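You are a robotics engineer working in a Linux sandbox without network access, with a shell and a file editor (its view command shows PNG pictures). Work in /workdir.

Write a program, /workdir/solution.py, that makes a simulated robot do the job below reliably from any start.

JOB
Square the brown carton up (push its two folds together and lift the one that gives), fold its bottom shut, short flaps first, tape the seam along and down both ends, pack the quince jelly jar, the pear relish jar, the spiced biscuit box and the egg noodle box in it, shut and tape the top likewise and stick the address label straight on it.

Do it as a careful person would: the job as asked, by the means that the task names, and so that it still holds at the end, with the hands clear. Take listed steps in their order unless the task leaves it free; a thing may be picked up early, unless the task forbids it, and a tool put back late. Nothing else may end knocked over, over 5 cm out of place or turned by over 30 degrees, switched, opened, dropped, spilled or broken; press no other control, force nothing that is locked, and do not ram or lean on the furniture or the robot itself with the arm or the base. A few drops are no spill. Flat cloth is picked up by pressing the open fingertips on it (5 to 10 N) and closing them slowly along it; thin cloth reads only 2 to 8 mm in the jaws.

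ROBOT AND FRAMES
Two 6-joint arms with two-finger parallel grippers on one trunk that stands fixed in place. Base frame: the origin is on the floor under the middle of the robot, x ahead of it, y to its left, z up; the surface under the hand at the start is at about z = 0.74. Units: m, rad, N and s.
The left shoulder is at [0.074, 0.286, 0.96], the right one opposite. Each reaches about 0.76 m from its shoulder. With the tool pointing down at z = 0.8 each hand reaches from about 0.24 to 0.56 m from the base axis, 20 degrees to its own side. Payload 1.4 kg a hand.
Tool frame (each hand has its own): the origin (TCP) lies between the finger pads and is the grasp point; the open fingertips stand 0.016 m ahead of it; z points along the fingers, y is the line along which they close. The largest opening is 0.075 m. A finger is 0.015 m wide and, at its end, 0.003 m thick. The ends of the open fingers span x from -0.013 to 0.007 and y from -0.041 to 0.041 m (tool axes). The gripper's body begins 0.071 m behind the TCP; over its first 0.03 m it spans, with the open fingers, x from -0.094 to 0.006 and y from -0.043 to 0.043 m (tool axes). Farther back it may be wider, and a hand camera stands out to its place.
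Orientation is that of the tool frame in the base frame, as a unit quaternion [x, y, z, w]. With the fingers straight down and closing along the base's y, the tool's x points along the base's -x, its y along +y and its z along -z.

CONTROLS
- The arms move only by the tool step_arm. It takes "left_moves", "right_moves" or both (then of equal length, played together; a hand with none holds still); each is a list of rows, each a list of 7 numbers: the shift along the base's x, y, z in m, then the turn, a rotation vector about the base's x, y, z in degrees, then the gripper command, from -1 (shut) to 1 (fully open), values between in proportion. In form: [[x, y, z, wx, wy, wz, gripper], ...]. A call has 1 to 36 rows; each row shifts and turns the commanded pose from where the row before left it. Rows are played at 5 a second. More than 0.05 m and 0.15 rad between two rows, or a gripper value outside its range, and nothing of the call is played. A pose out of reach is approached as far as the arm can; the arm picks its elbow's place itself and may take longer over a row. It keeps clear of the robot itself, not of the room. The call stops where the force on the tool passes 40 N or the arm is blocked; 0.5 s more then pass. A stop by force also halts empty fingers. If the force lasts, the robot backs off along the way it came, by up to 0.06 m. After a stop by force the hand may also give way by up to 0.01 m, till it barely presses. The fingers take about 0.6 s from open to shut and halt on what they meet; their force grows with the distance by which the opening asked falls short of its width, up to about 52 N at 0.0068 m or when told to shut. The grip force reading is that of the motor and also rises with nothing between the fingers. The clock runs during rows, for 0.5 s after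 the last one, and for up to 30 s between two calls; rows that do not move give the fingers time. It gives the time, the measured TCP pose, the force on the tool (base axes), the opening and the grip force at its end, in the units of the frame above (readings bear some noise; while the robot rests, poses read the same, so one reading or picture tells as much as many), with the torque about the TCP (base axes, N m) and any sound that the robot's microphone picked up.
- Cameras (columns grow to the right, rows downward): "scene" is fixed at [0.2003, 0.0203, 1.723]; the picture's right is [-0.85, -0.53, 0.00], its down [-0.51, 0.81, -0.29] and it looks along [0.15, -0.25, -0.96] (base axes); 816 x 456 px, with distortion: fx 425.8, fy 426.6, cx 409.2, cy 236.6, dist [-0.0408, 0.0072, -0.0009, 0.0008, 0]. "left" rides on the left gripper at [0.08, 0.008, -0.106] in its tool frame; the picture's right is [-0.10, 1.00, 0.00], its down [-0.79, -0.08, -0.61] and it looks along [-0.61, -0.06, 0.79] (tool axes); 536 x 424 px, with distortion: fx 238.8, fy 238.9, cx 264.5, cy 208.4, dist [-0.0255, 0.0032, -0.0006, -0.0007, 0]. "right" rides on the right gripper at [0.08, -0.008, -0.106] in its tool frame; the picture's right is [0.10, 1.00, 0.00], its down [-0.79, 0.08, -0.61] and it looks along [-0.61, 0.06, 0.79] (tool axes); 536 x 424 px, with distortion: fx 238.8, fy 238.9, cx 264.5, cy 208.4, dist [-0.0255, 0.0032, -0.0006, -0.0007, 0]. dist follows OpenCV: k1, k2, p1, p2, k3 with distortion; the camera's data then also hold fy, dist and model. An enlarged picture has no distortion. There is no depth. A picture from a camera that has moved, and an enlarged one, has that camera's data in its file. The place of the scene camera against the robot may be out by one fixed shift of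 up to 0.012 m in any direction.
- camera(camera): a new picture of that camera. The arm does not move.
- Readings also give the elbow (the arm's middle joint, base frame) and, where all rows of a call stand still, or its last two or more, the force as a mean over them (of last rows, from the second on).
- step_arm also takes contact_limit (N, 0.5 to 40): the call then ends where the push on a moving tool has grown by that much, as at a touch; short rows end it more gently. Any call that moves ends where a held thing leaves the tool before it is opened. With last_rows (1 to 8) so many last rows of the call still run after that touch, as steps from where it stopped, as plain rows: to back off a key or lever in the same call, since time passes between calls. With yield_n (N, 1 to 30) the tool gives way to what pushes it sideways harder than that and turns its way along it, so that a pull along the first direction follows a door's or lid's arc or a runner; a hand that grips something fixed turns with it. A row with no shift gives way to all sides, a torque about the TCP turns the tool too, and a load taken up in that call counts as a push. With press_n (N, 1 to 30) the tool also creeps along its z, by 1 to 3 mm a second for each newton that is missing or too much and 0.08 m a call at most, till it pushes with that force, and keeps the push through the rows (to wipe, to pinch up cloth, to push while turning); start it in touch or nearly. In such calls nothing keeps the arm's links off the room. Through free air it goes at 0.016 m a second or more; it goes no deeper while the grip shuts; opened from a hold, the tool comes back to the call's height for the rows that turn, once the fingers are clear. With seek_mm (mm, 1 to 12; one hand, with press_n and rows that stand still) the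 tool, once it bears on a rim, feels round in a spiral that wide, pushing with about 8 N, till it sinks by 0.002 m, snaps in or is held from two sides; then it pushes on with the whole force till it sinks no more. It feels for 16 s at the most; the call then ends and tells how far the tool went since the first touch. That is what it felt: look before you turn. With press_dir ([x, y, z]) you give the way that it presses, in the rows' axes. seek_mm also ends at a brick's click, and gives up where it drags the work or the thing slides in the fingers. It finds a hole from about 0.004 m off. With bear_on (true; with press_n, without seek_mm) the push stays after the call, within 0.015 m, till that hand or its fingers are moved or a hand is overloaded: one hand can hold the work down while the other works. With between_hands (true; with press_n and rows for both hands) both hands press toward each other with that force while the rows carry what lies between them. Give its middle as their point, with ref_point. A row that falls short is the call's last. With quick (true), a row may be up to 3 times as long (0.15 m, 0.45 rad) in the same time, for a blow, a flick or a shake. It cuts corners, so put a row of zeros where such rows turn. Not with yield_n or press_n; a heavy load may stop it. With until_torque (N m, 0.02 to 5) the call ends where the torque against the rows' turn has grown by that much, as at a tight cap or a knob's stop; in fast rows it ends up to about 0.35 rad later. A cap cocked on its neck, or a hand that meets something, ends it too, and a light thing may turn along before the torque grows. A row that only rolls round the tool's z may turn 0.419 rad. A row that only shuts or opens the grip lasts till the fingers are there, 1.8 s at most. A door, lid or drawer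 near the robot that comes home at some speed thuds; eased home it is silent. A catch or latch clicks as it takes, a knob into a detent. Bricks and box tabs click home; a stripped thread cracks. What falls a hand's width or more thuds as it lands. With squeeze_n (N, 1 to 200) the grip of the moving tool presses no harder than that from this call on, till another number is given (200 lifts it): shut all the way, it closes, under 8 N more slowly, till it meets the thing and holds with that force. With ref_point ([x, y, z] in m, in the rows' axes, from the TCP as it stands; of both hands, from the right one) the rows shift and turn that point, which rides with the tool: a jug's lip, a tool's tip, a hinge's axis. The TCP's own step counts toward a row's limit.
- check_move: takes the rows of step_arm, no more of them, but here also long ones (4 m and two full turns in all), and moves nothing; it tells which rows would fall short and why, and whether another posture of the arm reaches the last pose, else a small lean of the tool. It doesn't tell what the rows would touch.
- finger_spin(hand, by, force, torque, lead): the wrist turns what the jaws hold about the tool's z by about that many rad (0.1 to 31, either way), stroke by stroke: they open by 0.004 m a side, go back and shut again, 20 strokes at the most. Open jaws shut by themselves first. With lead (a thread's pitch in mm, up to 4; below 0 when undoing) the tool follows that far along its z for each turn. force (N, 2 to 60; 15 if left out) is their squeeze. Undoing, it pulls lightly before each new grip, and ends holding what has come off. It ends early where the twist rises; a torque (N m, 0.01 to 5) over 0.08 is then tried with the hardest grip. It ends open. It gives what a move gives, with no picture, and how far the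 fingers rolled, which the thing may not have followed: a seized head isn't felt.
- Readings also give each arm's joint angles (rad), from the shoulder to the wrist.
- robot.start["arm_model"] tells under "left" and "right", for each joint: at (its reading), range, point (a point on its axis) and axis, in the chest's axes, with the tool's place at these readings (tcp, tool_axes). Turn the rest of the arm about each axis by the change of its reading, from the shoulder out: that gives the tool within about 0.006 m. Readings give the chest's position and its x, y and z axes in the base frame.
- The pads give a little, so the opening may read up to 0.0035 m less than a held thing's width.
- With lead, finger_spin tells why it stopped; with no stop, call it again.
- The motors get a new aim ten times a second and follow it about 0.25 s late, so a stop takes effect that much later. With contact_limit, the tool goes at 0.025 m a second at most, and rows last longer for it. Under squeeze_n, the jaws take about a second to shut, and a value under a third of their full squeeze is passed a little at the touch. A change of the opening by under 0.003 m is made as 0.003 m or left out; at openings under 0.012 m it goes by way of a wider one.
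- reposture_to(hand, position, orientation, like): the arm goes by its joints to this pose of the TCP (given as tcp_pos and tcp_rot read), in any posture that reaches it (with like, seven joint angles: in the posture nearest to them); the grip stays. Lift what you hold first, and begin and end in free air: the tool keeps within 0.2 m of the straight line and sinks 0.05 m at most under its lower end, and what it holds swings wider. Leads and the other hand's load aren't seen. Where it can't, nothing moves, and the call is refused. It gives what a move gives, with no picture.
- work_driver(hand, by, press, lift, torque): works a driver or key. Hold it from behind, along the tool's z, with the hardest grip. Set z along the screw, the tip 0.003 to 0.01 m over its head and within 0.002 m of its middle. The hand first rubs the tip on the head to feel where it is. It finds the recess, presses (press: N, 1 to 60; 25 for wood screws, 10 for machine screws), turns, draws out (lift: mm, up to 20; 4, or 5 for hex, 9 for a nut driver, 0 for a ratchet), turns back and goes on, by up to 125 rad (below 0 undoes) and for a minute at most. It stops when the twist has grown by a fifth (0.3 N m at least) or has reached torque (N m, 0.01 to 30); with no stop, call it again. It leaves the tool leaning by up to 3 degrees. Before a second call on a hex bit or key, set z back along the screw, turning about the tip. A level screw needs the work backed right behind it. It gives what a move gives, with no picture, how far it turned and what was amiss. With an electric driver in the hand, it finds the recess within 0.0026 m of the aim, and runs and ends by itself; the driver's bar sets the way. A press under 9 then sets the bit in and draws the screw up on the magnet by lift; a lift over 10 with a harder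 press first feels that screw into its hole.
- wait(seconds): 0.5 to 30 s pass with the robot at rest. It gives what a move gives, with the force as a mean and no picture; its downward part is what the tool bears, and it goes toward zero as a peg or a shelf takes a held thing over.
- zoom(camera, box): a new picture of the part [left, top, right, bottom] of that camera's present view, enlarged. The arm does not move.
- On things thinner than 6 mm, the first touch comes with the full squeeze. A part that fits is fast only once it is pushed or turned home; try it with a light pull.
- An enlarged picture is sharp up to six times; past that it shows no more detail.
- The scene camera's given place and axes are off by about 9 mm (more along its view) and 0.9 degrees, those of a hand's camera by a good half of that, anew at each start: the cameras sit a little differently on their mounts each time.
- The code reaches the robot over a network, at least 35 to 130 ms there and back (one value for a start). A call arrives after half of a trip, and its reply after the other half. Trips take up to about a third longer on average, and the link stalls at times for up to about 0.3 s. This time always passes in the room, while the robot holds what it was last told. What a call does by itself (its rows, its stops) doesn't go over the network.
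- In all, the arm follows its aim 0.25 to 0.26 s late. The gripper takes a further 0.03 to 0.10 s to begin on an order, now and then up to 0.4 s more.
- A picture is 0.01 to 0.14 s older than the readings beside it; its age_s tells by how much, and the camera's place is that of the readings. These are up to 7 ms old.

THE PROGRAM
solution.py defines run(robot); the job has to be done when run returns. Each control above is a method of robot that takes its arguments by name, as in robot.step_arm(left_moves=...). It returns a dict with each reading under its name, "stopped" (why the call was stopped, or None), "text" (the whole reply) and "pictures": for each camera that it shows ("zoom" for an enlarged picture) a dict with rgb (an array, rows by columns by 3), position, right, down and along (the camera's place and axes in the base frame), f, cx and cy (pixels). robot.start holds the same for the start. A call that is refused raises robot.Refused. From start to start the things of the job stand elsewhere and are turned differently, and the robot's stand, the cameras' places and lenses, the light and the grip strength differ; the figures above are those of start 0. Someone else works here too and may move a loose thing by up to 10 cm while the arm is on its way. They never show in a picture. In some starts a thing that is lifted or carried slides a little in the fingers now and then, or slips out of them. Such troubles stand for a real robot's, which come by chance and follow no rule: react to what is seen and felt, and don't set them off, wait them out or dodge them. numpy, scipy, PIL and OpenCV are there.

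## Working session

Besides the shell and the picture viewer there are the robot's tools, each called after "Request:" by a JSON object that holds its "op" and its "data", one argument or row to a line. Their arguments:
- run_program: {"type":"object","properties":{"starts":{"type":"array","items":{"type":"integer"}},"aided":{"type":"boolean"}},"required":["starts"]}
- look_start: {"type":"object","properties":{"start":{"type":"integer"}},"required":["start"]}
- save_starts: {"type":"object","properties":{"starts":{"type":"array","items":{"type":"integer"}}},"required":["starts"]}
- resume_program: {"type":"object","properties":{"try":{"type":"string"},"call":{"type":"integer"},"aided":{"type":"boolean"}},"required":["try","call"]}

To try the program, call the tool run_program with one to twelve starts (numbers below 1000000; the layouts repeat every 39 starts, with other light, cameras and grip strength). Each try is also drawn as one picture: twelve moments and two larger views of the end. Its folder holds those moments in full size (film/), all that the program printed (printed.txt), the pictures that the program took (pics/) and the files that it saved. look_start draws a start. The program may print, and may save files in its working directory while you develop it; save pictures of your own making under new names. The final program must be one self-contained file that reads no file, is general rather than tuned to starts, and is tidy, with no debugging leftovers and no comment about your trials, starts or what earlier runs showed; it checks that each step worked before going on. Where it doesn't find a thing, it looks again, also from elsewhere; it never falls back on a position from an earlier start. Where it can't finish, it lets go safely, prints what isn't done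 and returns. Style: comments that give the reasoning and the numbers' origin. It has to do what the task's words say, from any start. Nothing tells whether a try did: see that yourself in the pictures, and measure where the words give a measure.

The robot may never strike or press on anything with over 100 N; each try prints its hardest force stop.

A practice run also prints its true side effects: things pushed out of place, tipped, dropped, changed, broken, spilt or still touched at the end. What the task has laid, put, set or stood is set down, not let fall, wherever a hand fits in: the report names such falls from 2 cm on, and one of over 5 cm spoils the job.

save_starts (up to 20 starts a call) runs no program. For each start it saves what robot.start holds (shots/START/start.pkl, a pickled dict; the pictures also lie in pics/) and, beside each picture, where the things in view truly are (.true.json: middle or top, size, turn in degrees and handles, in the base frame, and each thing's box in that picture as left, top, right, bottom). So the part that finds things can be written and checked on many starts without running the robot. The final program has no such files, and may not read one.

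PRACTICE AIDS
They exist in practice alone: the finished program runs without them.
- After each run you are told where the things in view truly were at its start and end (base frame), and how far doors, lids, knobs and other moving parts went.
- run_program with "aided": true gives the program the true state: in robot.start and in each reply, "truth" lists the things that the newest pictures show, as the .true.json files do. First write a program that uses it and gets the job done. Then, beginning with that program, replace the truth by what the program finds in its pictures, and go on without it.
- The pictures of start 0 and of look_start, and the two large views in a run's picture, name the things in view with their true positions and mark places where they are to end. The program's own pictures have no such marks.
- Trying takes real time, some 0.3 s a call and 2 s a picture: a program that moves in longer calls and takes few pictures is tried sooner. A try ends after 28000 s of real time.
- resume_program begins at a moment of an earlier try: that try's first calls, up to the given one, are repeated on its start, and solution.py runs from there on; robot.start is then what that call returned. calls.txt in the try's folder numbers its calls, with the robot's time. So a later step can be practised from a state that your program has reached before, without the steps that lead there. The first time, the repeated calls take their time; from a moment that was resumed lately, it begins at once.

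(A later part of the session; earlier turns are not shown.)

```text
truly, parts that move: brown carton front bottom flap turns from 90 (shut) to 0 (open) degrees: 0 at the start, -2.8 to 90.3 on the way, 90.1 at the end; brown carton left bottom flap turns from 90 (shut) to 0 (open) degrees: 0 at the start, 0 to 94.8 on the way, 89.8 at the end; brown carton back bottom flap turns from 90 (shut) to 0 (open) degrees: 0 at the start, -1.2 to 90.3 on the way, 90.1 at the end; brown carton right bottom flap turns from 90 (shut) to 0 (open) degrees: -0 at the start, -3.3 to 93.6 on the way, 89.8 at the end; brown carton left wall turns from 90 (shut) to 0 (open) degrees: 2 at the start, 2 to 135 on the way, 90.8 at the end; brown carton back wall turns from 90 (shut) to 0 (open) degrees: 178 at the start, 45 to 178 on the way, 89.2 at the end; brown carton left top flap turns from 90 (shut) to 0 (open) degrees: 0 at the start, -0.7 to 0 on the way, -0.7 at the end; brown carton front top flap turns from 90 (shut) to 0 (open) degrees: 0 at the start, 0 to 1.5 on the way, 0.6 at the end
staged drop of a jar at row 0/18 from [0.349 0.07  0.805] tilt 1
pack_next: staged
staged drop of the noodle box at row 0/27 from [ 0.346 -0.027  0.799] tilt 1
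pack_next: staged
staged drop of a jar at row 0/31 from [ 0.347 -0.032  0.793] tilt 1
pack_next: staged
The job is done.
call 904 t=1437

start 31: the program ran to its end; ended at 1518 s after 974 calls; force stops 0; side effects: none; picture: runs/060_start31/film.png
truly, at the start (base frame, m): brown carton middle [0.457, -0.05, 0.742], turned -122.0 degrees; quince jelly jar middle [0.36, 0.264, 0.782], turned -96.0 degrees; brown carton inside top [0.419, -0.026, 0.811], turned -122.0 degrees; pear relish jar middle [0.35, 0.169, 0.782], turned -96.0 degrees; spiced biscuit box middle [0.445, 0.259, 0.776], turned -96.0 degrees; egg noodle box middle [0.434, 0.15, 0.781], turned -96.0 degrees; address label middle [0.559, 0.196, 0.823], turned -96.0 degrees; brown carton back bottom flap middle [0.313, -0.119, 0.75], turned to 0.0 degrees (shut 90.0, open 0.0); brown carton front bottom flap middle [0.385, -0.005, 0.742], turned to 0.0 degrees (shut 90.0, open 0.0); brown carton left bottom flap middle [0.403, 0.016, 0.748], turned to 0.0 degrees (shut 90.0, open 0.0); parts board middle [0.485, 0.203, 0.744], turned -96.0 degrees; brown carton back wall middle [0.385, -0.164, 0.75], turned to 178.0 degrees (shut 90.0, open 0.0); brown carton left wall middle [0.471, -0.027, 0.748], turned to 2.0 degrees (shut 90.0, open 0.0); label feeder middle [0.585, 0.193, 0.785], turned -96.0 degrees; brown carton back top flap middle [0.457, -0.21, 0.75], turned to 0.0 degrees (shut 90.0, open 0.0); brown carton front top flap middle [0.529, -0.096, 0.742], turned to 0.0 degrees (shut 90.0, open 0.0)
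truly, at the end (base frame, m): brown carton middle [0.352, -0.108, 0.792], turned 19.0 degrees; quince jelly jar middle [0.329, -0.148, 0.781], turned 29.0 degrees; brown carton inside top [0.375, -0.173, 0.748], turned 19.0 degrees; pear relish jar middle [0.35, -0.22, 0.781], turned 171.0 degrees; spiced biscuit box middle [0.417, -0.186, 0.775], turned -71.0 degrees; egg noodle box middle [0.392, -0.123, 0.78], turned 20.0 degrees; address label middle [0.559, 0.197, 0.823], turned -96.0 degrees; brown carton back top flap middle [0.402, -0.237, 0.877], turned to 0.4 degrees (shut 90.0, open 0.0); brown carton right top flap middle [0.469, -0.141, 0.874], turned to -0.0 degrees (shut 90.0, open 0.0); brown carton front top flap middle [0.353, -0.108, 0.877], turned to 1.0 degrees (shut 90.0, open 0.0); brown carton left top flap middle [0.285, -0.205, 0.874], turned to -0.9 degrees (shut 90.0, open 0.0); brown carton back wall middle [0.402, -0.238, 0.792], turned to 91.8 degrees (shut 90.0, open 0.0); brown carton right wall middle [0.469, -0.141, 0.792], turned to 88.2 degrees (shut 90.0, open 0.0); brown carton right bottom flap middle [0.436, -0.153, 0.745], turned to 89.7 degrees (shut 90.0, open 0.0); brown carton left wall middle [0.286, -0.205, 0.792], turned to 88.2 degrees (shut 90.0, open 0.0); brown carton back bottom flap middle [0.39, -0.205, 0.742], turned to 90.0 degrees (shut 90.0, open 0.0)
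truly, parts that move: brown carton back bottom flap turns from 90 (shut) to 0 (open) degrees: 0 at the start, -0.8 to 90.2 on the way, 90 at the end; brown carton front bottom flap turns from 90 (shut) to 0 (open) degrees: 0 at the start, -2.6 to 90.3 on the way, 90 at the end; brown carton left bottom flap turns from 90 (shut) to 0 (open) degrees: 0 at the start, 0 to 96.2 on the way, 89.6 at the end; brown carton back wall turns from 90 (shut) to 0 (open) degrees: 178 at the start, 45.8 to 178 on the way, 91.8 at the end; brown carton left wall turns from 90 (shut) to 0 (open) degrees: 2 at the start, 2 to 134.2 on the way, 88.2 at the end; brown carton back top flap turns from 90 (shut) to 0 (open) degrees: 0 at the start, -0.8 to 11 on the way, 0.4 at the end; brown carton front top flap turns from 90 (shut) to 0 (open) degrees: 0 at the start, -0.1 to 1.6 on the way, 1 at the end; brown carton left top flap turns from 90 (shut) to 0 (open) degrees: 0 at the start, -0.9 to 0 on the way, -0.9 at the end
staged drop of a jar at row 1/13 from [0.338 0.013 0.839] tilt 4
pack_next: staged
staged drop of the noodle box at row 1/11 from [0.341 0.012 0.835] tilt 3
pack_next: staged
staged drop of a jar at row 3/14 from [ 0.339 -0.015  0.876] tilt 5
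pack_next: staged
The job is done.
call 974 t=1518

start 35: the program ran to its end; ended at 1760 s after 1065 calls; force stops 0; side effects: none; picture: runs/060_start35/film.png
truly, at the start (base frame, m): brown carton middle [0.443, -0.056, 0.742], turned -77.0 degrees; quince jelly jar middle [0.297, 0.221, 0.782], turned -89.0 degrees; brown carton inside top [0.4, -0.067, 0.811], turned -77.0 degrees; pear relish jar middle [0.299, 0.125, 0.782], turned -89.0 degrees; spiced biscuit box middle [0.382, 0.227, 0.776], turned -89.0 degrees; egg noodle box middle [0.385, 0.117, 0.781], turned -89.0 degrees; address label middle [0.503, 0.178, 0.823], turned -89.0 degrees; brown carton left bottom flap middle [0.358, -0.048, 0.748], turned to 0.0 degrees (shut 90.0, open 0.0); brown carton front bottom flap middle [0.36, -0.076, 0.742], turned to 0.0 degrees (shut 90.0, open 0.0); parts board middle [0.428, 0.177, 0.744], turned -89.0 degrees; brown carton left wall middle [0.437, -0.03, 0.748], turned to 2.0 degrees (shut 90.0, open 0.0); label feeder middle [0.529, 0.179, 0.785], turned -89.0 degrees; brown carton back bottom flap middle [0.392, -0.207, 0.75], turned to 0.0 degrees (shut 90.0, open 0.0); brown carton back wall middle [0.474, -0.188, 0.75], turned to 178.0 degrees (shut 90.0, open 0.0); brown carton left top flap middle [0.516, -0.011, 0.748], turned to 0.0 degrees (shut 90.0, open 0.0); brown carton front top flap middle [0.526, -0.037, 0.742], turned to 0.0 degrees (shut 90.0, open 0.0)
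truly, at the end (base frame, m): brown carton middle [0.366, -0.14, 0.792], turned 15.0 degrees; quince jelly jar middle [0.339, -0.177, 0.781], turned -28.0 degrees; brown carton inside top [0.384, -0.207, 0.748], turned 15.0 degrees; pear relish jar middle [0.352, -0.253, 0.781], turned -114.0 degrees; spiced biscuit box middle [0.424, -0.225, 0.775], turned -76.0 degrees; egg noodle box middle [0.403, -0.156, 0.78], turned -165.0 degrees; address label middle [0.503, 0.18, 0.823], turned -88.0 degrees; brown carton back top flap middle [0.402, -0.273, 0.877], turned to 1.2 degrees (shut 90.0, open 0.0); brown carton right top flap middle [0.478, -0.183, 0.874], turned to -0.0 degrees (shut 90.0, open 0.0); brown carton front top flap middle [0.366, -0.141, 0.877], turned to 1.2 degrees (shut 90.0, open 0.0); brown carton left top flap middle [0.29, -0.232, 0.874], turned to -1.5 degrees (shut 90.0, open 0.0); brown carton back wall middle [0.402, -0.274, 0.792], turned to 90.6 degrees (shut 90.0, open 0.0); brown carton right wall middle [0.478, -0.183, 0.792], turned to 89.4 degrees (shut 90.0, open 0.0); brown carton left wall middle [0.291, -0.231, 0.792], turned to 89.4 degrees (shut 90.0, open 0.0); brown carton right bottom flap middle [0.445, -0.192, 0.745], turned to 89.7 degrees (shut 90.0, open 0.0); brown carton back bottom flap middle [0.394, -0.241, 0.742], turned to 90.0 degrees (shut 90.0, open 0.0)
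truly, parts that move: brown carton left bottom flap turns from 90 (shut) to 0 (open) degrees: 0 at the start, 0 to 94 on the way, 89.6 at the end; brown carton front bottom flap turns from 90 (shut) to 0 (open) degrees: 0 at the start, -1 to 90.3 on the way, 90 at the end; brown carton left wall turns from 90 (shut) to 0 (open) degrees: 2 at the start, 2 to 135 on the way, 89.4 at the end; brown carton back bottom flap turns from 90 (shut) to 0 (open) degrees: 0 at the start, -0.9 to 90.2 on the way, 90 at the end; brown carton back wall turns from 90 (shut) to 0 (open) degrees: 178 at the start, 45 to 178 on the way, 90.6 at the end; brown carton left top flap turns from 90 (shut) to 0 (open) degrees: 0 at the start, -1.5 to 0 on the way, -1.5 at the end; brown carton front top flap turns from 90 (shut) to 0 (open) degrees: 0 at the start, 0 to 2 on the way, 1.2 at the end; brown carton back top flap turns from 90 (shut) to 0 (open) degrees: 0 at the start, -0.6 to 11.3 on the way, 1.2 at the end
start_folds: the right hand cannot reach [ 0.4  -0.19  0.94]
staged drop of a jar at row 8/19 from [ 0.325 -0.019  0.928] tilt 2
pack_next: staged
staged drop of the noodle box at row 4/35 from [0.312 0.009 0.851] tilt 4
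pack_next: staged
staged drop of a jar at row 2/23 from [ 0.271 -0.079  0.849] tilt 8
pack_next: staged
pack_next: the right hand cannot reach [0.32 0.   0.83]
staged drop of the biscuit box at row 3/15 from [ 0.335 -0.031  0.893] tilt 8
pack_next: staged
The job is done.
call 1065 t=1760

start 44: the program ran to its end; ended at 1519 s after 995 calls; force stops 0; side effects: none; picture: runs/060_start44/film.png
truly, at the start (base frame, m): brown carton middle [0.483, -0.117, 0.742], turned -84.0 degrees; quince jelly jar middle [0.356, 0.187, 0.782], turned -86.0 degrees; brown carton inside top [0.439, -0.122, 0.811], turned -84.0 degrees; pear relish jar middle [0.362, 0.091, 0.782], turned -86.0 degrees; spiced biscuit box middle [0.44, 0.196, 0.776], turned -86.0 degrees; egg noodle box middle [0.447, 0.086, 0.781], turned -86.0 degrees; address label middle [0.563, 0.151, 0.823], turned -86.0 degrees; brown carton left bottom flap middle [0.399, -0.099, 0.748], turned to 0.0 degrees (shut 90.0, open 0.0); brown carton front bottom flap middle [0.398, -0.127, 0.742], turned to 0.0 degrees (shut 90.0, open 0.0); brown carton back bottom flap middle [0.413, -0.261, 0.75], turned to 0.0 degrees (shut 90.0, open 0.0); parts board middle [0.489, 0.147, 0.744], turned -86.0 degrees; brown carton left wall middle [0.48, -0.09, 0.748], turned to 2.0 degrees (shut 90.0, open 0.0); brown carton back wall middle [0.497, -0.252, 0.75], turned to 178.0 degrees (shut 90.0, open 0.0); label feeder middle [0.589, 0.153, 0.785], turned -86.0 degrees; brown carton left top flap middle [0.561, -0.081, 0.748], turned to 0.0 degrees (shut 90.0, open 0.0); brown carton front top flap middle [0.567, -0.108, 0.742], turned to 0.0 degrees (shut 90.0, open 0.0)
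truly, at the end (base frame, m): brown carton middle [0.393, -0.154, 0.792], turned 12.0 degrees; quince jelly jar middle [0.37, -0.191, 0.781], turned -81.0 degrees; brown carton inside top [0.408, -0.222, 0.748], turned 12.0 degrees; pear relish jar middle [0.38, -0.263, 0.781], turned 14.0 degrees; spiced biscuit box middle [0.453, -0.239, 0.775], turned -78.0 degrees; egg noodle box middle [0.436, -0.171, 0.78], turned -168.0 degrees; address label middle [0.564, 0.152, 0.823], turned -87.0 degrees; brown carton back top flap middle [0.428, -0.288, 0.877], turned to 1.5 degrees (shut 90.0, open 0.0); brown carton right top flap middle [0.505, -0.2, 0.874], turned to -0.8 degrees (shut 90.0, open 0.0); brown carton front top flap middle [0.393, -0.155, 0.877], turned to 1.2 degrees (shut 90.0, open 0.0); brown carton left top flap middle [0.316, -0.242, 0.874], turned to -0.3 degrees (shut 90.0, open 0.0); brown carton back wall middle [0.428, -0.289, 0.792], turned to 92.4 degrees (shut 90.0, open 0.0); brown carton right wall middle [0.505, -0.201, 0.792], turned to 87.6 degrees (shut 90.0, open 0.0); brown carton right bottom flap middle [0.472, -0.209, 0.745], turned to 89.8 degrees (shut 90.0, open 0.0); brown carton back bottom flap middle [0.42, -0.255, 0.742], turned to 90.1 degrees (shut 90.0, open 0.0); brown carton left wall middle [0.316, -0.242, 0.792], turned to 87.6 degrees (shut 90.0, open 0.0)
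truly, parts that move: brown carton left bottom flap turns from 90 (shut) to 0 (open) degrees: 0 at the start, 0 to 96.7 on the way, 89.8 at the end; brown carton front bottom flap turns from 90 (shut) to 0 (open) degrees: 0 at the start, -1.5 to 90.3 on the way, 90.1 at the end; brown carton back bottom flap turns from 90 (shut) to 0 (open) degrees: 0 at the start, -0.8 to 90.3 on the way, 90.1 at the end; brown carton left wall turns from 90 (shut) to 0 (open) degrees: 2 at the start, 2 to 135 on the way, 87.6 at the end; brown carton back wall turns from 90 (shut) to 0 (open) degrees: 178 at the start, 45 to 178 on the way, 92.4 at the end; brown carton left top flap turns from 90 (shut) to 0 (open) degrees: 0 at the start, -0.3 to 0 on the way, -0.3 at the end; brown carton front top flap turns from 90 (shut) to 0 (open) degrees: 0 at the start, -0.6 to 1.7 on the way, 1.2 at the end; brown carton back top flap turns from 90 (shut) to 0 (open) degrees: 0 at the start, -0.4 to 10.9 on the way, 1.5 at the end
tape_end: stopped in row 12 (right hand): the arm was blocked; the commanded pose is now the measured one
staged drop of a jar at row 0/18 from [0.348 0.085 0.799] tilt 1
pack_next: staged
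staged drop of the noodle box at row 2/35 from [ 0.349 -0.038  0.826] tilt 2
pack_next: staged
staged drop of a jar at row 3/29 from [ 0.348 -0.048  0.843] tilt 3
pack_next: staged
staged drop of the biscuit box at row 0/13 from [ 0.348 -0.031  0.799] tilt 1
pack_next: staged
The job is done.
call 995 t=1519

start 45: the program ran to its end; ended at 1436 s after 879 calls; force stops 0; side effects: quince jelly jar was let fall 5 cm into its place; picture: runs/060_start45/film.png
truly, at the start (base frame, m): quince jelly jar middle [0.663, 0.072, 0.782], turned 99.0 degrees; brown carton inside top [0.451, -0.146, 0.811], turned -93.0 degrees; pear relish jar middle [0.649, 0.167, 0.782], turned 99.0 degrees; spiced biscuit box middle [0.58, 0.055, 0.776], turned 99.0 degrees; egg noodle box middle [0.563, 0.163, 0.781], turned 99.0 degrees; address label middle [0.454, 0.088, 0.823], turned 99.0 degrees; brown carton left bottom flap middle [0.416, -0.117, 0.748], turned to 0.0 degrees (shut 90.0, open 0.0); brown carton front bottom flap middle [0.411, -0.144, 0.742], turned to 0.0 degrees (shut 90.0, open 0.0); brown carton back bottom flap middle [0.404, -0.279, 0.75], turned to 0.0 degrees (shut 90.0, open 0.0); label feeder middle [0.428, 0.084, 0.785], turned 99.0 degrees; brown carton left wall middle [0.497, -0.121, 0.748], turned to 2.0 degrees (shut 90.0, open 0.0); brown carton back wall middle [0.489, -0.283, 0.75], turned to 178.0 degrees (shut 90.0, open 0.0); brown carton left top flap middle [0.578, -0.125, 0.748], turned to 0.0 degrees (shut 90.0, open 0.0); brown carton front top flap middle [0.581, -0.153, 0.742], turned to 0.0 degrees (shut 90.0, open 0.0); parts board middle [0.528, 0.099, 0.744], turned 99.0 degrees
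truly, at the end (base frame, m): brown carton middle [0.414, -0.163, 0.792], turned 10.0 degrees; quince jelly jar middle [0.343, -0.079, 0.765], turned 104.0 degrees; brown carton inside top [0.426, -0.231, 0.748], turned 10.0 degrees; pear relish jar middle [0.649, 0.168, 0.782], turned 99.0 degrees; spiced biscuit box middle [0.466, -0.253, 0.775], turned 100.0 degrees; egg noodle box middle [0.444, -0.186, 0.78], turned 10.0 degrees; address label middle [0.453, 0.089, 0.823], turned 99.0 degrees; brown carton left top flap middle [0.332, -0.247, 0.874], turned to 0.0 degrees (shut 90.0, open 0.0); brown carton back top flap middle [0.441, -0.298, 0.877], turned to 0.8 degrees (shut 90.0, open 0.0); brown carton left wall middle [0.332, -0.247, 0.792], turned to 88.3 degrees (shut 90.0, open 0.0); blue tape gun middle [0.45, -0.52, 0.777], turned 53.0 degrees; brown carton back wall middle [0.441, -0.299, 0.792], turned to 91.7 degrees (shut 90.0, open 0.0); brown carton left bottom flap middle [0.366, -0.241, 0.746], turned to 89.8 degrees (shut 90.0, open 0.0); brown carton front top flap middle [0.414, -0.163, 0.877], turned to 1.3 degrees (shut 90.0, open 0.0); brown carton back bottom flap middle [0.435, -0.265, 0.742], turned to 90.1 degrees (shut 90.0, open 0.0); parts board middle [0.528, -0.477, 0.744], turned -93.0 degrees
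truly, parts that move: brown carton left bottom flap turns from 90 (shut) to 0 (open) degrees: 0 at the start, -0.1 to 95.1 on the way, 89.8 at the end; brown carton front bottom flap turns from 90 (shut) to 0 (open) degrees: 0 at the start, -1.3 to 90.3 on the way, 90.1 at the end; brown carton back bottom flap turns from 90 (shut) to 0 (open) degrees: 0 at the start, -0.8 to 90.3 on the way, 90.1 at the end; brown carton left wall turns from 90 (shut) to 0 (open) degrees: 2 at the start, 2 to 135 on the way, 88.3 at the end; brown carton back wall turns from 90 (shut) to 0 (open) degrees: 178 at the start, 45 to 178 on the way, 91.7 at the end; brown carton left top flap turns from 90 (shut) to 0 (open) degrees: 0 at the start, 0 to 0 on the way, 0 at the end; brown carton front top flap turns from 90 (shut) to 0 (open) degrees: 0 at the start, -0.6 to 2.5 on the way, 1.3 at the end; brown carton back top flap turns from 90 (shut) to 0 (open) degrees: 0 at the start, -0.6 to 11 on the way, 0.8 at the end
staged drop of a jar at row 0/12 from [ 0.395 -0.062  0.798] tilt 1
pack_next: staged
pack_next: a jar is not to be seen
pack_next: a jar is not to be seen
pack_next: a jar is not to be seen
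Not done: pack the goods
call 879 t=1436

start 19: the program ran to its end; ended at 1428 s after 903 calls; force stops 0; side effects: none; picture: runs/060_start19/film.png
truly, at the start (base frame, m): brown carton middle [0.453, -0.126, 0.742], turned -84.0 degrees; quince jelly jar middle [0.37, 0.179, 0.782], turned -90.0 degrees; brown carton inside top [0.409, -0.131, 0.811], turned -84.0 degrees; pear relish jar middle [0.371, 0.083, 0.782], turned -90.0 degrees; spiced biscuit box middle [0.455, 0.184, 0.776], turned -90.0 degrees; egg noodle box middle [0.456, 0.074, 0.781], turned -90.0 degrees; address label middle [0.576, 0.132, 0.823], turned -90.0 degrees; brown carton left bottom flap middle [0.37, -0.107, 0.748], turned to 0.0 degrees (shut 90.0, open 0.0); brown carton front bottom flap middle [0.369, -0.135, 0.742], turned to 0.0 degrees (shut 90.0, open 0.0); brown carton left wall middle [0.451, -0.099, 0.748], turned to 2.0 degrees (shut 90.0, open 0.0); brown carton back bottom flap middle [0.382, -0.269, 0.75], turned to 0.0 degrees (shut 90.0, open 0.0); brown carton back wall middle [0.467, -0.26, 0.75], turned to 178.0 degrees (shut 90.0, open 0.0); brown carton left top flap middle [0.531, -0.091, 0.748], turned to 0.0 degrees (shut 90.0, open 0.0); brown carton front top flap middle [0.538, -0.118, 0.742], turned to 0.0 degrees (shut 90.0, open 0.0); brown carton back top flap middle [0.551, -0.252, 0.75], turned to 0.0 degrees (shut 90.0, open 0.0); parts board middle [0.501, 0.132, 0.744], turned -90.0 degrees
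truly, at the end (base frame, m): brown carton middle [0.369, -0.163, 0.792], turned 10.0 degrees; quince jelly jar middle [0.339, -0.199, 0.781], turned 60.0 degrees; brown carton inside top [0.382, -0.231, 0.748], turned 10.0 degrees; pear relish jar middle [0.348, -0.273, 0.781], turned -52.0 degrees; spiced biscuit box middle [0.419, -0.25, 0.775], turned -80.0 degrees; egg noodle box middle [0.404, -0.182, 0.78], turned -169.0 degrees; address label middle [0.576, 0.133, 0.823], turned -90.0 degrees; brown carton back top flap middle [0.396, -0.298, 0.877], turned to 0.6 degrees (shut 90.0, open 0.0); brown carton right top flap middle [0.478, -0.213, 0.874], turned to -0.0 degrees (shut 90.0, open 0.0); brown carton front top flap middle [0.369, -0.163, 0.877], turned to 1.0 degrees (shut 90.0, open 0.0); brown carton left top flap middle [0.287, -0.248, 0.874], turned to -1.0 degrees (shut 90.0, open 0.0); brown carton back wall middle [0.397, -0.299, 0.792], turned to 91.3 degrees (shut 90.0, open 0.0); brown carton right wall middle [0.478, -0.213, 0.792], turned to 88.7 degrees (shut 90.0, open 0.0); brown carton right bottom flap middle [0.444, -0.22, 0.745], turned to 89.7 degrees (shut 90.0, open 0.0); brown carton left wall middle [0.288, -0.248, 0.792], turned to 88.7 degrees (shut 90.0, open 0.0); brown carton back bottom flap middle [0.39, -0.265, 0.742], turned to 90.1 degrees (shut 90.0, open 0.0)
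truly, parts that move: brown carton left bottom flap turns from 90 (shut) to 0 (open) degrees: 0 at the start, 0 to 94.7 on the way, 89.7 at the end; brown carton front bottom flap turns from 90 (shut) to 0 (open) degrees: 0 at the start, -1.9 to 90.3 on the way, 90.1 at the end; brown carton left wall turns from 90 (shut) to 0 (open) degrees: 2 at the start, 2 to 135 on the way, 88.7 at the end; brown carton back bottom flap turns from 90 (shut) to 0 (open) degrees: 0 at the start, -1.7 to 90.3 on the way, 90.1 at the end; brown carton back wall turns from 90 (shut) to 0 (open) degrees: 178 at the start, 45 to 178 on the way, 91.3 at the end; brown carton left top flap turns from 90 (shut) to 0 (open) degrees: 0 at the start, -1 to 0.2 on the way, -1 at the end; brown carton front top flap turns from 90 (shut) to 0 (open) degrees: 0 at the start, -0.1 to 2.4 on the way, 1 at the end; brown carton back top flap turns from 90 (shut) to 0 (open) degrees: 0 at the start, -0.1 to 11.1 on the way, 0.6 at the end
staged drop of a jar at row 8/18 from [ 0.361 -0.072  0.932] tilt 2
pack_next: staged
staged drop of a jar at row 4/29 from [ 0.359 -0.06   0.854] tilt 4
pack_next: staged
The job is done.
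call 903 t=1428

start 24: the program ran to its end; ended at 1160 s after 702 calls; force stops 0; side effects: parcel jelly on the floor; parcel jelly was dropped, not set down; picture: runs/060_start24/film.png
truly, at the start (base frame, m): brown carton middle [0.462, -0.26, 0.742], turned -85.0 degrees; quince jelly jar middle [0.358, 0.025, 0.782], turned -93.0 degrees; brown carton inside top [0.418, -0.264, 0.811], turned -85.0 degrees; pear relish jar middle [0.353, -0.071, 0.782], turned -93.0 degrees; spiced biscuit box middle [0.443, 0.025, 0.776], turned -93.0 degrees; egg noodle box middle [0.438, -0.085, 0.781], turned -93.0 degrees; address label middle [0.561, -0.033, 0.823], turned -93.0 degrees; brown carton front bottom flap middle [0.378, -0.267, 0.742], turned to 0.0 degrees (shut 90.0, open 0.0); brown carton left bottom flap middle [0.379, -0.239, 0.748], turned to 0.0 degrees (shut 90.0, open 0.0); brown carton back bottom flap middle [0.389, -0.402, 0.75], turned to 0.0 degrees (shut 90.0, open 0.0); brown carton left wall middle [0.46, -0.232, 0.748], turned to 2.0 degrees (shut 90.0, open 0.0); brown carton back wall middle [0.474, -0.394, 0.75], turned to 178.0 degrees (shut 90.0, open 0.0); brown carton left top flap middle [0.541, -0.225, 0.748], turned to 0.0 degrees (shut 90.0, open 0.0); brown carton front top flap middle [0.547, -0.253, 0.742], turned to 0.0 degrees (shut 90.0, open 0.0); brown carton back top flap middle [0.559, -0.387, 0.75], turned to 0.0 degrees (shut 90.0, open 0.0); parts board middle [0.486, -0.029, 0.744], turned -93.0 degrees
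truly, at the end (base frame, m): brown carton middle [0.399, -0.207, 0.792], turned 3.0 degrees; quince jelly jar middle [0.238, -0.142, 0.025], turned 173.0 degrees; pear relish jar middle [0.354, -0.07, 0.782], turned -93.0 degrees; spiced biscuit box middle [0.444, 0.026, 0.776], turned -93.0 degrees; egg noodle box middle [0.438, -0.084, 0.781], turned -93.0 degrees; address label middle [0.561, -0.032, 0.823], turned -93.0 degrees; brown carton left top flap middle [0.307, -0.281, 0.874], turned to 0.6 degrees (shut 90.0, open 0.0); brown carton back top flap middle [0.407, -0.345, 0.877], turned to 1.0 degrees (shut 90.0, open 0.0); brown carton left wall middle [0.306, -0.281, 0.792], turned to 89.5 degrees (shut 90.0, open 0.0); brown carton back wall middle [0.407, -0.345, 0.792], turned to 90.5 degrees (shut 90.0, open 0.0); blue tape gun middle [0.392, -0.636, 0.777], turned 26.0 degrees; brown carton front top flap middle [0.399, -0.208, 0.877], turned to 1.2 degrees (shut 90.0, open 0.0); brown carton left bottom flap middle [0.341, -0.279, 0.746], turned to 89.8 degrees (shut 90.0, open 0.0); brown carton back bottom flap middle [0.405, -0.311, 0.742], turned to 90.2 degrees (shut 90.0, open 0.0); brown carton right top flap middle [0.5, -0.271, 0.874], turned to 0.1 degrees (shut 90.0, open 0.0); parts board middle [0.485, -0.609, 0.744], turned -92.0 degrees
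truly, parts that move: brown carton front bottom flap turns from 90 (shut) to 0 (open) degrees: 0 at the start, -1.5 to 90.4 on the way, 90.2 at the end; brown carton left bottom flap turns from 90 (shut) to 0 (open) degrees: 0 at the start, 0 to 96.2 on the way, 89.8 at the end; brown carton back bottom flap turns from 90 (shut) to 0 (open) degrees: 0 at the start, -4.2 to 90.3 on the way, 90.2 at the end; brown carton left wall turns from 90 (shut) to 0 (open) degrees: 2 at the start, 2 to 135 on the way, 89.5 at the end; brown carton back wall turns from 90 (shut) to 0 (open) degrees: 178 at the start, 45 to 178 on the way, 90.5 at the end; brown carton left top flap turns from 90 (shut) to 0 (open) degrees: 0 at the start, 0 to 0.7 on the way, 0.6 at the end; brown carton front top flap turns from 90 (shut) to 0 (open) degrees: 0 at the start, -1 to 1.7 on the way, 1.2 at the end; brown carton back top flap turns from 90 (shut) to 0 (open) degrees: 0 at the start, -1.2 to 10.5 on the way, 1 at the end
staged drop of a jar at row 4/15 from [ 0.361 -0.062  0.898] tilt 5
pack_next: staged
pack_next: a jar is not to be seen
pack_next: a jar is not to be seen
pack_next: a jar is not to be seen
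Not done: pack the goods
call 702 t=1160

start 16: the program ran to its end; ended at 1454 s after 913 calls; force stops 0; side effects: none; picture: runs/060_start16/film.png
truly, at the start (base frame, m): brown carton middle [0.532, -0.255, 0.742], turned -81.0 degrees; quince jelly jar middle [0.396, 0.017, 0.782], turned -90.0 degrees; brown carton inside top [0.488, -0.262, 0.811], turned -81.0 degrees; pear relish jar middle [0.396, -0.079, 0.782], turned -90.0 degrees; spiced biscuit box middle [0.481, 0.021, 0.776], turned -90.0 degrees; egg noodle box middle [0.481, -0.089, 0.781], turned -90.0 degrees; address label middle [0.601, -0.031, 0.823], turned -90.0 degrees; brown carton left bottom flap middle [0.448, -0.24, 0.748], turned to 0.0 degrees (shut 90.0, open 0.0); brown carton front bottom flap middle [0.448, -0.268, 0.742], turned to 0.0 degrees (shut 90.0, open 0.0); brown carton back bottom flap middle [0.468, -0.401, 0.75], turned to 0.0 degrees (shut 90.0, open 0.0); brown carton left wall middle [0.528, -0.228, 0.748], turned to 2.0 degrees (shut 90.0, open 0.0); brown carton back wall middle [0.552, -0.389, 0.75], turned to 178.0 degrees (shut 90.0, open 0.0); brown carton left top flap middle [0.608, -0.216, 0.748], turned to 0.0 degrees (shut 90.0, open 0.0); brown carton front top flap middle [0.616, -0.242, 0.742], turned to 0.0 degrees (shut 90.0, open 0.0); brown carton back top flap middle [0.636, -0.376, 0.75], turned to 0.0 degrees (shut 90.0, open 0.0); parts board middle [0.526, -0.031, 0.744], turned -90.0 degrees
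truly, at the end (base frame, m): brown carton middle [0.418, -0.21, 0.792], turned 3.0 degrees; quince jelly jar middle [0.38, -0.242, 0.781], turned 49.0 degrees; brown carton inside top [0.422, -0.279, 0.748], turned 3.0 degrees; pear relish jar middle [0.381, -0.317, 0.781], turned 57.0 degrees; spiced biscuit box middle [0.459, -0.307, 0.775], turned 94.0 degrees; egg noodle box middle [0.446, -0.234, 0.78], turned -176.0 degrees; address label middle [0.601, -0.03, 0.823], turned -90.0 degrees; brown carton back top flap middle [0.425, -0.348, 0.877], turned to 0.8 degrees (shut 90.0, open 0.0); brown carton right top flap middle [0.518, -0.273, 0.874], turned to -0.0 degrees (shut 90.0, open 0.0); brown carton front top flap middle [0.418, -0.211, 0.877], turned to 1.3 degrees (shut 90.0, open 0.0); brown carton left top flap middle [0.324, -0.285, 0.874], turned to -1.5 degrees (shut 90.0, open 0.0); brown carton back wall middle [0.425, -0.348, 0.792], turned to 89.7 degrees (shut 90.0, open 0.0); brown carton right wall middle [0.518, -0.273, 0.792], turned to 90.3 degrees (shut 90.0, open 0.0); brown carton left wall middle [0.325, -0.285, 0.792], turned to 90.3 degrees (shut 90.0, open 0.0); brown carton right bottom flap middle [0.484, -0.275, 0.745], turned to 89.7 degrees (shut 90.0, open 0.0); brown carton back bottom flap middle [0.423, -0.314, 0.742], turned to 90.1 degrees (shut 90.0, open 0.0)
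truly, parts that move: brown carton left bottom flap turns from 90 (shut) to 0 (open) degrees: 0 at the start, -0.4 to 96.1 on the way, 89.7 at the end; brown carton front bottom flap turns from 90 (shut) to 0 (open) degrees: 0 at the start, -1.4 to 90.3 on the way, 90.1 at the end; brown carton back bottom flap turns from 90 (shut) to 0 (open) degrees: 0 at the start, -1.1 to 90.3 on the way, 90.1 at the end; brown carton left wall turns from 90 (shut) to 0 (open) degrees: 2 at the start, 2 to 135 on the way, 90.3 at the end; brown carton back wall turns from 90 (shut) to 0 (open) degrees: 178 at the start, 45 to 178 on the way, 89.7 at the end; brown carton left top flap turns from 90 (shut) to 0 (open) degrees: 0 at the start, -1.5 to 0 on the way, -1.5 at the end; brown carton front top flap turns from 90 (shut) to 0 (open) degrees: 0 at the start, -0.7 to 1.6 on the way, 1.3 at the end; brown carton back top flap turns from 90 (shut) to 0 (open) degrees: 0 at the start, -0.6 to 10.4 on the way, 0.8 at the end
staged drop of a jar at row 0/35 from [0.386 0.026 0.805] tilt 1
pack_next: staged
staged drop of a jar at row 2/13 from [ 0.391 -0.091  0.863] tilt 5
pack_next: staged
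staged drop of the biscuit box at row 4/25 from [ 0.41  -0.109  0.891] tilt 7
pack_next: staged
The job is done.
call 913 t=1454

start 38: the program ran to its end; ended at 1617 s after 993 calls; force stops 0; side effects: none; picture: runs/060_start38/film.png
truly, at the start (base frame, m): brown carton middle [0.381, -0.238, 0.742], turned -63.0 degrees; quince jelly jar middle [0.315, 0.083, 0.782], turned -98.0 degrees; brown carton inside top [0.341, -0.258, 0.811], turned -63.0 degrees; pear relish jar middle [0.302, -0.012, 0.782], turned -98.0 degrees; spiced biscuit box middle [0.4, 0.076, 0.776], turned -98.0 degrees; egg noodle box middle [0.385, -0.033, 0.781], turned -98.0 degrees; address label middle [0.512, 0.008, 0.823], turned -98.0 degrees; brown carton left bottom flap middle [0.296, -0.25, 0.748], turned to 0.0 degrees (shut 90.0, open 0.0); brown carton front bottom flap middle [0.305, -0.277, 0.742], turned to 0.0 degrees (shut 90.0, open 0.0); brown carton left wall middle [0.369, -0.213, 0.748], turned to 2.0 degrees (shut 90.0, open 0.0); brown carton back bottom flap middle [0.367, -0.397, 0.75], turned to 0.0 degrees (shut 90.0, open 0.0); brown carton left top flap middle [0.441, -0.176, 0.748], turned to 0.0 degrees (shut 90.0, open 0.0); brown carton back wall middle [0.443, -0.358, 0.75], turned to 178.0 degrees (shut 90.0, open 0.0); brown carton front top flap middle [0.457, -0.199, 0.742], turned to 0.0 degrees (shut 90.0, open 0.0); brown carton back top flap middle [0.518, -0.319, 0.75], turned to 0.0 degrees (shut 90.0, open 0.0); parts board middle [0.437, 0.018, 0.744], turned -98.0 degrees
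truly, at the end (base frame, m): brown carton middle [0.402, -0.295, 0.792], turned -8.0 degrees; quince jelly jar middle [0.354, -0.397, 0.781], turned 88.0 degrees; brown carton inside top [0.392, -0.364, 0.748], turned -8.0 degrees; pear relish jar middle [0.361, -0.322, 0.781], turned -47.0 degrees; spiced biscuit box middle [0.428, -0.394, 0.775], turned -98.0 degrees; egg noodle box middle [0.435, -0.326, 0.78], turned 172.0 degrees; address label middle [0.512, 0.01, 0.823], turned -97.0 degrees; brown carton back top flap middle [0.389, -0.433, 0.877], turned to 1.2 degrees (shut 90.0, open 0.0); brown carton left top flap middle [0.299, -0.351, 0.874], turned to -1.4 degrees (shut 90.0, open 0.0); brown carton front top flap middle [0.402, -0.296, 0.877], turned to 1.2 degrees (shut 90.0, open 0.0); brown carton right top flap middle [0.492, -0.378, 0.874], turned to -0.4 degrees (shut 90.0, open 0.0); brown carton back wall middle [0.389, -0.433, 0.792], turned to 92.8 degrees (shut 90.0, open 0.0); brown carton left wall middle [0.299, -0.351, 0.792], turned to 87.2 degrees (shut 90.0, open 0.0); brown carton left bottom flap middle [0.334, -0.354, 0.745], turned to 89.7 degrees (shut 90.0, open 0.0); brown carton right wall middle [0.491, -0.378, 0.792], turned to 87.2 degrees (shut 90.0, open 0.0); brown carton back bottom flap middle [0.394, -0.399, 0.742], turned to 90.1 degrees (shut 90.0, open 0.0)
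truly, parts that move: brown carton left bottom flap turns from 90 (shut) to 0 (open) degrees: 0 at the start, 0 to 96.6 on the way, 89.7 at the end; brown carton front bottom flap turns from 90 (shut) to 0 (open) degrees: 0 at the start, -2.1 to 90.3 on the way, 90.1 at the end; brown carton left wall turns from 90 (shut) to 0 (open) degrees: 2 at the start, 2 to 135 on the way, 87.2 at the end; brown carton back bottom flap turns from 90 (shut) to 0 (open) degrees: 0 at the start, -4.1 to 90.3 on the way, 90.1 at the end; brown carton left top flap turns from 90 (shut) to 0 (open) degrees: 0 at the start, -2.6 to 1.2 on the way, -1.4 at the end; brown carton back wall turns from 90 (shut) to 0 (open) degrees: 178 at the start, 45 to 178 on the way, 92.8 at the end; brown carton front top flap turns from 90 (shut) to 0 (open) degrees: 0 at the start, -1.5 to 2.2 on the way, 1.2 at the end; brown carton back top flap turns from 90 (shut) to 0 (open) degrees: 0 at the start, -1 to 10.9 on the way, 1.2 at the end
staged drop of a jar at row 5/15 from [ 0.324 -0.04   0.91 ] tilt 5
pack_next: staged
staged drop of a jar at row 15/34 from [ 0.322 -0.122  0.913] tilt 4
pack_next: staged
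The job is done.
call 993 t=1617

start 4: the program ran to its end; ended at 1822 s after 1064 calls; force stops 0; side effects: none; picture: runs/060_start4/film.png
truly, at the start (base frame, m): brown carton middle [0.445, -0.074, 0.742], turned -108.0 degrees; quince jelly jar middle [0.299, 0.244, 0.782], turned -91.0 degrees; brown carton inside top [0.402, -0.06, 0.811], turned -108.0 degrees; pear relish jar middle [0.297, 0.148, 0.782], turned -91.0 degrees; spiced biscuit box middle [0.384, 0.247, 0.776], turned -91.0 degrees; egg noodle box middle [0.382, 0.137, 0.781], turned -91.0 degrees; address label middle [0.503, 0.193, 0.823], turned -91.0 degrees; brown carton back bottom flap middle [0.321, -0.175, 0.75], turned to 0.0 degrees (shut 90.0, open 0.0); brown carton front bottom flap middle [0.364, -0.047, 0.742], turned to 0.0 degrees (shut 90.0, open 0.0); brown carton left bottom flap middle [0.376, -0.022, 0.748], turned to 0.0 degrees (shut 90.0, open 0.0); parts board middle [0.428, 0.194, 0.744], turned -91.0 degrees; brown carton back wall middle [0.402, -0.202, 0.75], turned to 178.0 degrees (shut 90.0, open 0.0); brown carton left wall middle [0.453, -0.047, 0.748], turned to 2.0 degrees (shut 90.0, open 0.0); label feeder middle [0.529, 0.192, 0.785], turned -91.0 degrees; brown carton back top flap middle [0.483, -0.229, 0.75], turned to 0.0 degrees (shut 90.0, open 0.0); brown carton front top flap middle [0.525, -0.101, 0.742], turned to 0.0 degrees (shut 90.0, open 0.0)
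truly, at the end (base frame, m): brown carton middle [0.376, -0.123, 0.792], turned 17.0 degrees; quince jelly jar middle [0.369, -0.235, 0.781], turned -152.0 degrees; brown carton inside top [0.396, -0.189, 0.748], turned 17.0 degrees; pear relish jar middle [0.344, -0.162, 0.781], turned -123.0 degrees; spiced biscuit box middle [0.441, -0.204, 0.775], turned -73.0 degrees; egg noodle box middle [0.413, -0.139, 0.78], turned 18.0 degrees; address label middle [0.503, 0.196, 0.823], turned -91.0 degrees; brown carton back top flap middle [0.418, -0.254, 0.878], turned to 1.4 degrees (shut 90.0, open 0.0); brown carton right top flap middle [0.489, -0.161, 0.874], turned to 0.2 degrees (shut 90.0, open 0.0); brown carton front top flap middle [0.376, -0.123, 0.877], turned to 0.5 degrees (shut 90.0, open 0.0); brown carton left top flap middle [0.303, -0.218, 0.874], turned to -1.4 degrees (shut 90.0, open 0.0); brown carton back wall middle [0.418, -0.255, 0.792], turned to 90.9 degrees (shut 90.0, open 0.0); brown carton right wall middle [0.489, -0.161, 0.792], turned to 89.1 degrees (shut 90.0, open 0.0); brown carton right bottom flap middle [0.457, -0.171, 0.745], turned to 89.6 degrees (shut 90.0, open 0.0); brown carton left wall middle [0.304, -0.217, 0.792], turned to 89.1 degrees (shut 90.0, open 0.0); brown carton back bottom flap middle [0.408, -0.222, 0.742], turned to 90.0 degrees (shut 90.0, open 0.0)
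truly, parts that move: brown carton back bottom flap turns from 90 (shut) to 0 (open) degrees: 0 at the start, -0.7 to 90.3 on the way, 90 at the end; brown carton front bottom flap turns from 90 (shut) to 0 (open) degrees: 0 at the start, -3 to 90.3 on the way, 90 at the end; brown carton left bottom flap turns from 90 (shut) to 0 (open) degrees: 0 at the start, -0.3 to 92.5 on the way, 89.6 at the end; brown carton back wall turns from 90 (shut) to 0 (open) degrees: 178 at the start, 45 to 178 on the way, 90.9 at the end; brown carton left wall turns from 90 (shut) to 0 (open) degrees: 2 at the start, 2 to 135 on the way, 89.1 at the end; brown carton back top flap turns from 90 (shut) to 0 (open) degrees: 0 at the start, -6 to 10.5 on the way, 1.4 at the end; brown carton front top flap turns from 90 (shut) to 0 (open) degrees: 0 at the start, -0.3 to 2.3 on the way, 0.5 at the end; brown carton left top flap turns from 90 (shut) to 0 (open) degrees: 0 at the start, -1.4 to 0.2 on the way, -1.4 at the end
lay_over: the carton has not gone over
lay_over: the carton has not gone over
pack_next: stopped in row 6 (left hand): the held thing left the tool; the commanded pose is now the measured one
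staged drop of a jar at row 3/17 from [ 0.317 -0.032  0.885] tilt 8
pack_next: staged
pack_next: the right hand cannot reach [0.31 0.   0.83]
staged drop of the biscuit box at row 0/14 from [0.311 0.01  0.797] tilt 1
pack_next: staged
The job is done.
call 1064 t=1822
```

```bash
cd /workdir; grep -v "FIND\|face:\|slide_to_board\|carton_moved" runs/060_start50/log.txt | cut -c1-230 | sed 's/ C=.*</ </' | head -48; echo ----; grep "PIN" runs/060_start*/log.txt | sed 's/.*start//' | tr '\n' ';' | cut -c1-900
```

```text
[36 64s] == ck survey
[57 117s] choose r 1.40 #4/8 az=49 tilt=28 x=[-0.9 -0.  -0.3] 0.0s  <push_folds:1746>
[64 125s] SEE q=0.64 n=2 0s d=[1. 3.] p=[ 0.427 -0.264  0.745] yaw=-87.0 skew=88.4 folds=[0, 0, 0, 0] |  <push_folds:1753>
[64 125s] choose l 0.24 #146/301 az=-17 tilt=30 x=[0.5 0.9 0.1] 0.1s s1:J3 0.03, s0:J3 0.07, s0:touch7 0.006 <pin_lower_flap:1707>
[64 125s] TROUBLE ^^^^^^^^^^^^^^^^^^^^^^^ |   File "solution.py", line 1428, in go |     end = arm.solve(goal) if isinstance(goal, Pose) else goal |           ~~~~~~~~~^^^^^^ |   File "solution.py", line 254, in solve |     raise 
[65 125s] NOTE trouble  l: F=[ 0.2 -0.3 -1. ] err=[-1.  2.  2.] w=0.0749 r: F=[-0.4  4.6 -1. ] err=[ 1. -3. -2.] w=0.0749  C=[0.468, -0.211, 0.742] yaw=-90 tilt=0 bbf=0 btf=-1 bw=178 fbf=0 ftf=0 lbf=0 lw=2 rbf=-0 rw=2
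[71 135s] SEE q=0.78 n=2 1s d=[0. 1.] p=[ 0.427 -0.263  0.746] yaw=-87.2 skew=88.0 folds=[-1, 2, 0, -1] |  <take_stock:3064>
[75 142s] SEE q=0.72 n=3 1s d=[ 0. -1.] p=[ 0.427 -0.264  0.746] yaw=-86.9 skew=87.5 folds=[-2, 6, 3, -3] |  <take_stock:3067>
[85 155s] choose r 1.40 #4/8 az=50 tilt=28 x=[-0.9 -0.1 -0.3] 0.0s  <push_folds:1746>
[93 170s] SEE q=0.63 n=2 0s d=[1. 1.] p=[ 0.428 -0.263  0.745] yaw=-86.5 skew=88.5 folds=[-2, 6, 3, -3] |  <push_folds:1753>
[93 170s] choose l 0.49 #145/301 az=-16 tilt=30 x=[0.6 0.8 0.2] 0.2s s0:touch7 0.006, s1:J3 0.09, s0:J3 0.11 <pin_lower_flap:1707>
[101 189s] PIN 0.0091
[101 189s] TROUBLE 262, in line |     path += [self.solve(start.toward(end, k / count)) for k in range(1, count + 1)] |              ~~~~~~~~~~^^^^^^^^^^^^^^^^^^^^^^^^^^^^^^ |   File "solution.py", line 254, in solve |     raise T
[102 189s] NOTE trouble  l: F=[ 5.1  0.3 -5.9] err=[-13.  -3.   1.] w=0.0000 r: F=[-1.5  4.3  0.9] err=[ 3. -3. -3.] w=0.0749  C=[0.469, -0.208, 0.742] yaw=-89 tilt=0 bbf=0 btf=-1 bw=178 fbf=0 lbf=0 lw=2 rbf=0 rw=2
[110 207s] SEE q=0.77 n=2 1s d=[0. 2.] p=[ 0.429 -0.261  0.746] yaw=-86.0 skew=88.1 folds=[-1, 4, 5, -1] |  <take_stock:3064>
[114 214s] SEE q=0.71 n=3 1s d=[-0. -0.] p=[ 0.429 -0.261  0.748] yaw=-86.0 skew=86.2 folds=[1, 5, 5, -2] |  <take_stock:3067>
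[124 226s] choose r 1.40 #6/8 az=40 tilt=36 x=[-0.9 -0.1 -0.5] 0.0s  <push_folds:1746>
[132 242s] SEE q=0.59 n=2 0s d=[3. 2.] p=[ 0.432 -0.259  0.746] yaw=-85.4 skew=87.7 folds=[1, 5, 5, -2] |  <push_folds:1753>
[132 242s] choose l 0.43 #144/301 az=-15 tilt=30 x=[0.6 0.8 0.2] 0.1s s0:touch7 0.005, s1:J3 0.11, s0:J3 0.13 <pin_lower_flap:1707>
[140 260s] PIN 0.0059
[142 263s] PIN 0.0022
[142 263s] TROUBLE 262, in line |     path += [self.solve(start.toward(end, k / count)) for k in range(1, count + 1)] |              ~~~~~~~~~~^^^^^^^^^^^^^^^^^^^^^^^^^^^^^^ |   File "solution.py", line 254, in solve |     raise T
[143 263s] NOTE trouble  l: F=[ 5.3  0.7 -5.9] err=[-16.  -4.  -0.] w=0.0000 r: F=[-2.4  4.4  1.8] err=[ 4. -4. -3.] w=0.0749  C=[0.47, -0.205, 0.742] yaw=-87 tilt=1 bbf=0 btf=-1 bw=178 fbf=0 lbf=-0 lw=2 rbf=0 rw=2
[151 281s] SEE q=0.77 n=2 1s d=[4. 1.] p=[ 0.436 -0.258  0.746] yaw=-86.3 skew=87.8 folds=[-1, 7, 1, -2] |  <take_stock:3064>
[155 288s] SEE q=0.67 n=3 1s d=[-1.  0.] p=[ 0.435 -0.258  0.749] yaw=-86.2 skew=85.7 folds=[-4, 5, 6, -2] |  <take_stock:3067>
[165 301s] choose r 1.40 #6/8 az=40 tilt=36 x=[-0.9 -0.1 -0.5] 0.0s  <push_folds:1746>
[173 316s] SEE q=0.66 n=2 0s d=[4. 1.] p=[ 0.44  -0.257  0.746] yaw=-84.4 skew=87.5 folds=[-4, 5, 6, -2] |  <push_folds:1753>
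[173 316s] choose l 1.01 #151/301 az=-14 tilt=35 x=[0.4 0.9 0.1] 0.1s  <pin_lower_flap:1707>
[181 335s] PIN 0.003
[183 338s] PIN 0.0012
[185 341s] PIN 0.0009
[188 353s] NOTE pushed  l: F=[ 6.5 -0.3 -7.1] err=[-15.  -5.   1.] w=0.0000 r: F=[ 1.4  8.  -7.1] err=[ 27. -29.  28.] w=0.0749  C=[0.486, -0.166, 0.804] yaw=-79 tilt=41 bbf=0 btf=-1 bw=175 fbf=0 ftf=-0 lbf=0 lw=5 rbf=0 rw=5
[193 358s] SEE q=0.59 n=3 1s d=[3. 3.] p=[ 0.443 -0.254  0.746] yaw=-85.0 skew=88.2 folds=[-4, 5, 6, -2] |  <open_carton:1778>
[196 358s] SEE q=0.59 n=3 0s d=[-0.  1.] p=[ 0.443 -0.253  0.746] yaw=-85.0 skew=88.2 folds=[-4, 5, 6, -2] |  <open_carton:1779>
[227 401s] choose r 1.40 #4/8 az=54 tilt=28 x=[-0.9 -0.1 -0.3] 0.0s  <push_folds:1746>
[235 410s] SEE q=0.69 n=2 0s d=[ 0. 10.] p=[ 0.439 -0.253  0.745] yaw=-82.4 skew=88.7 folds=[-4, 5, 6, -2] |  <push_folds:1753>
[235 410s] choose l 0.56 #151/301 az=-12 tilt=35 x=[0.4 0.9 0.1] 0.2s s1:J3 0.07, s0:J3 0.10, s0:touch7 0.013 <pin_lower_flap:1707>
[243 428s] PIN 0.0079
[245 431s] PIN 0.001
[245 431s] TROUBLE 262, in line |     path += [self.solve(start.toward(end, k / count)) for k in range(1, count + 1)] |              ~~~~~~~~~~^^^^^^^^^^^^^^^^^^^^^^^^^^^^^^ |   File "solution.py", line 254, in solve |     raise T
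[246 431s] NOTE trouble  l: F=[ 6.8  0.2 -7.5] err=[-16.  -8.   2.] w=0.0000 r: F=[-1.   3.6 -0.2] err=[-1.  4. -1.] w=0.0749  C=[0.476, -0.197, 0.742] yaw=-85 tilt=0 bbf=-0 btf=-1 bw=178 fbf=1 lbf=-0 lw=2 rbf=1 rtf=0 rw=2
[246 431s] == ck open_carton
[252 449s] == ck clear_hands
----
11/log.txt:[73 141s] PIN -0.0006;13/log.txt:[82 147s] PIN -0.0039;16/log.txt:[60 127s] PIN -0.0032;19/log.txt:[63 129s] PIN -0.0013;24/log.txt:[62 128s] PIN -0.0046;31/log.txt:[82 147s] PIN -0.0018;35/log.txt:[61 129s] PIN -0.0031;38/log.txt:[92 162s] PIN 0.0008;4/log.txt:[79 153s] PIN -0.0061;4/log.txt:[116 228s] PIN -0.0052;44/log.txt:[58 124s] PIN -0.0014;45/log.txt:[72 137s] PIN 0.0036;45/log.txt:[74 140s] PIN -0.0023;50/log.txt:[101 189s] PIN 0.0091;50/log.txt:[140 260s] PIN 0.0059;50/log.txt:[142 263s] PIN 0.0022;50/log.txt:[181 335s] PIN 0.003;50/log.txt:[183 338s] PIN 0.0012;50/log.txt:[185 341s] PIN 0.0009;50/log.txt:[243 428s] PIN 0.0079;50/log.txt:[245 431s] PIN 0.001;
```

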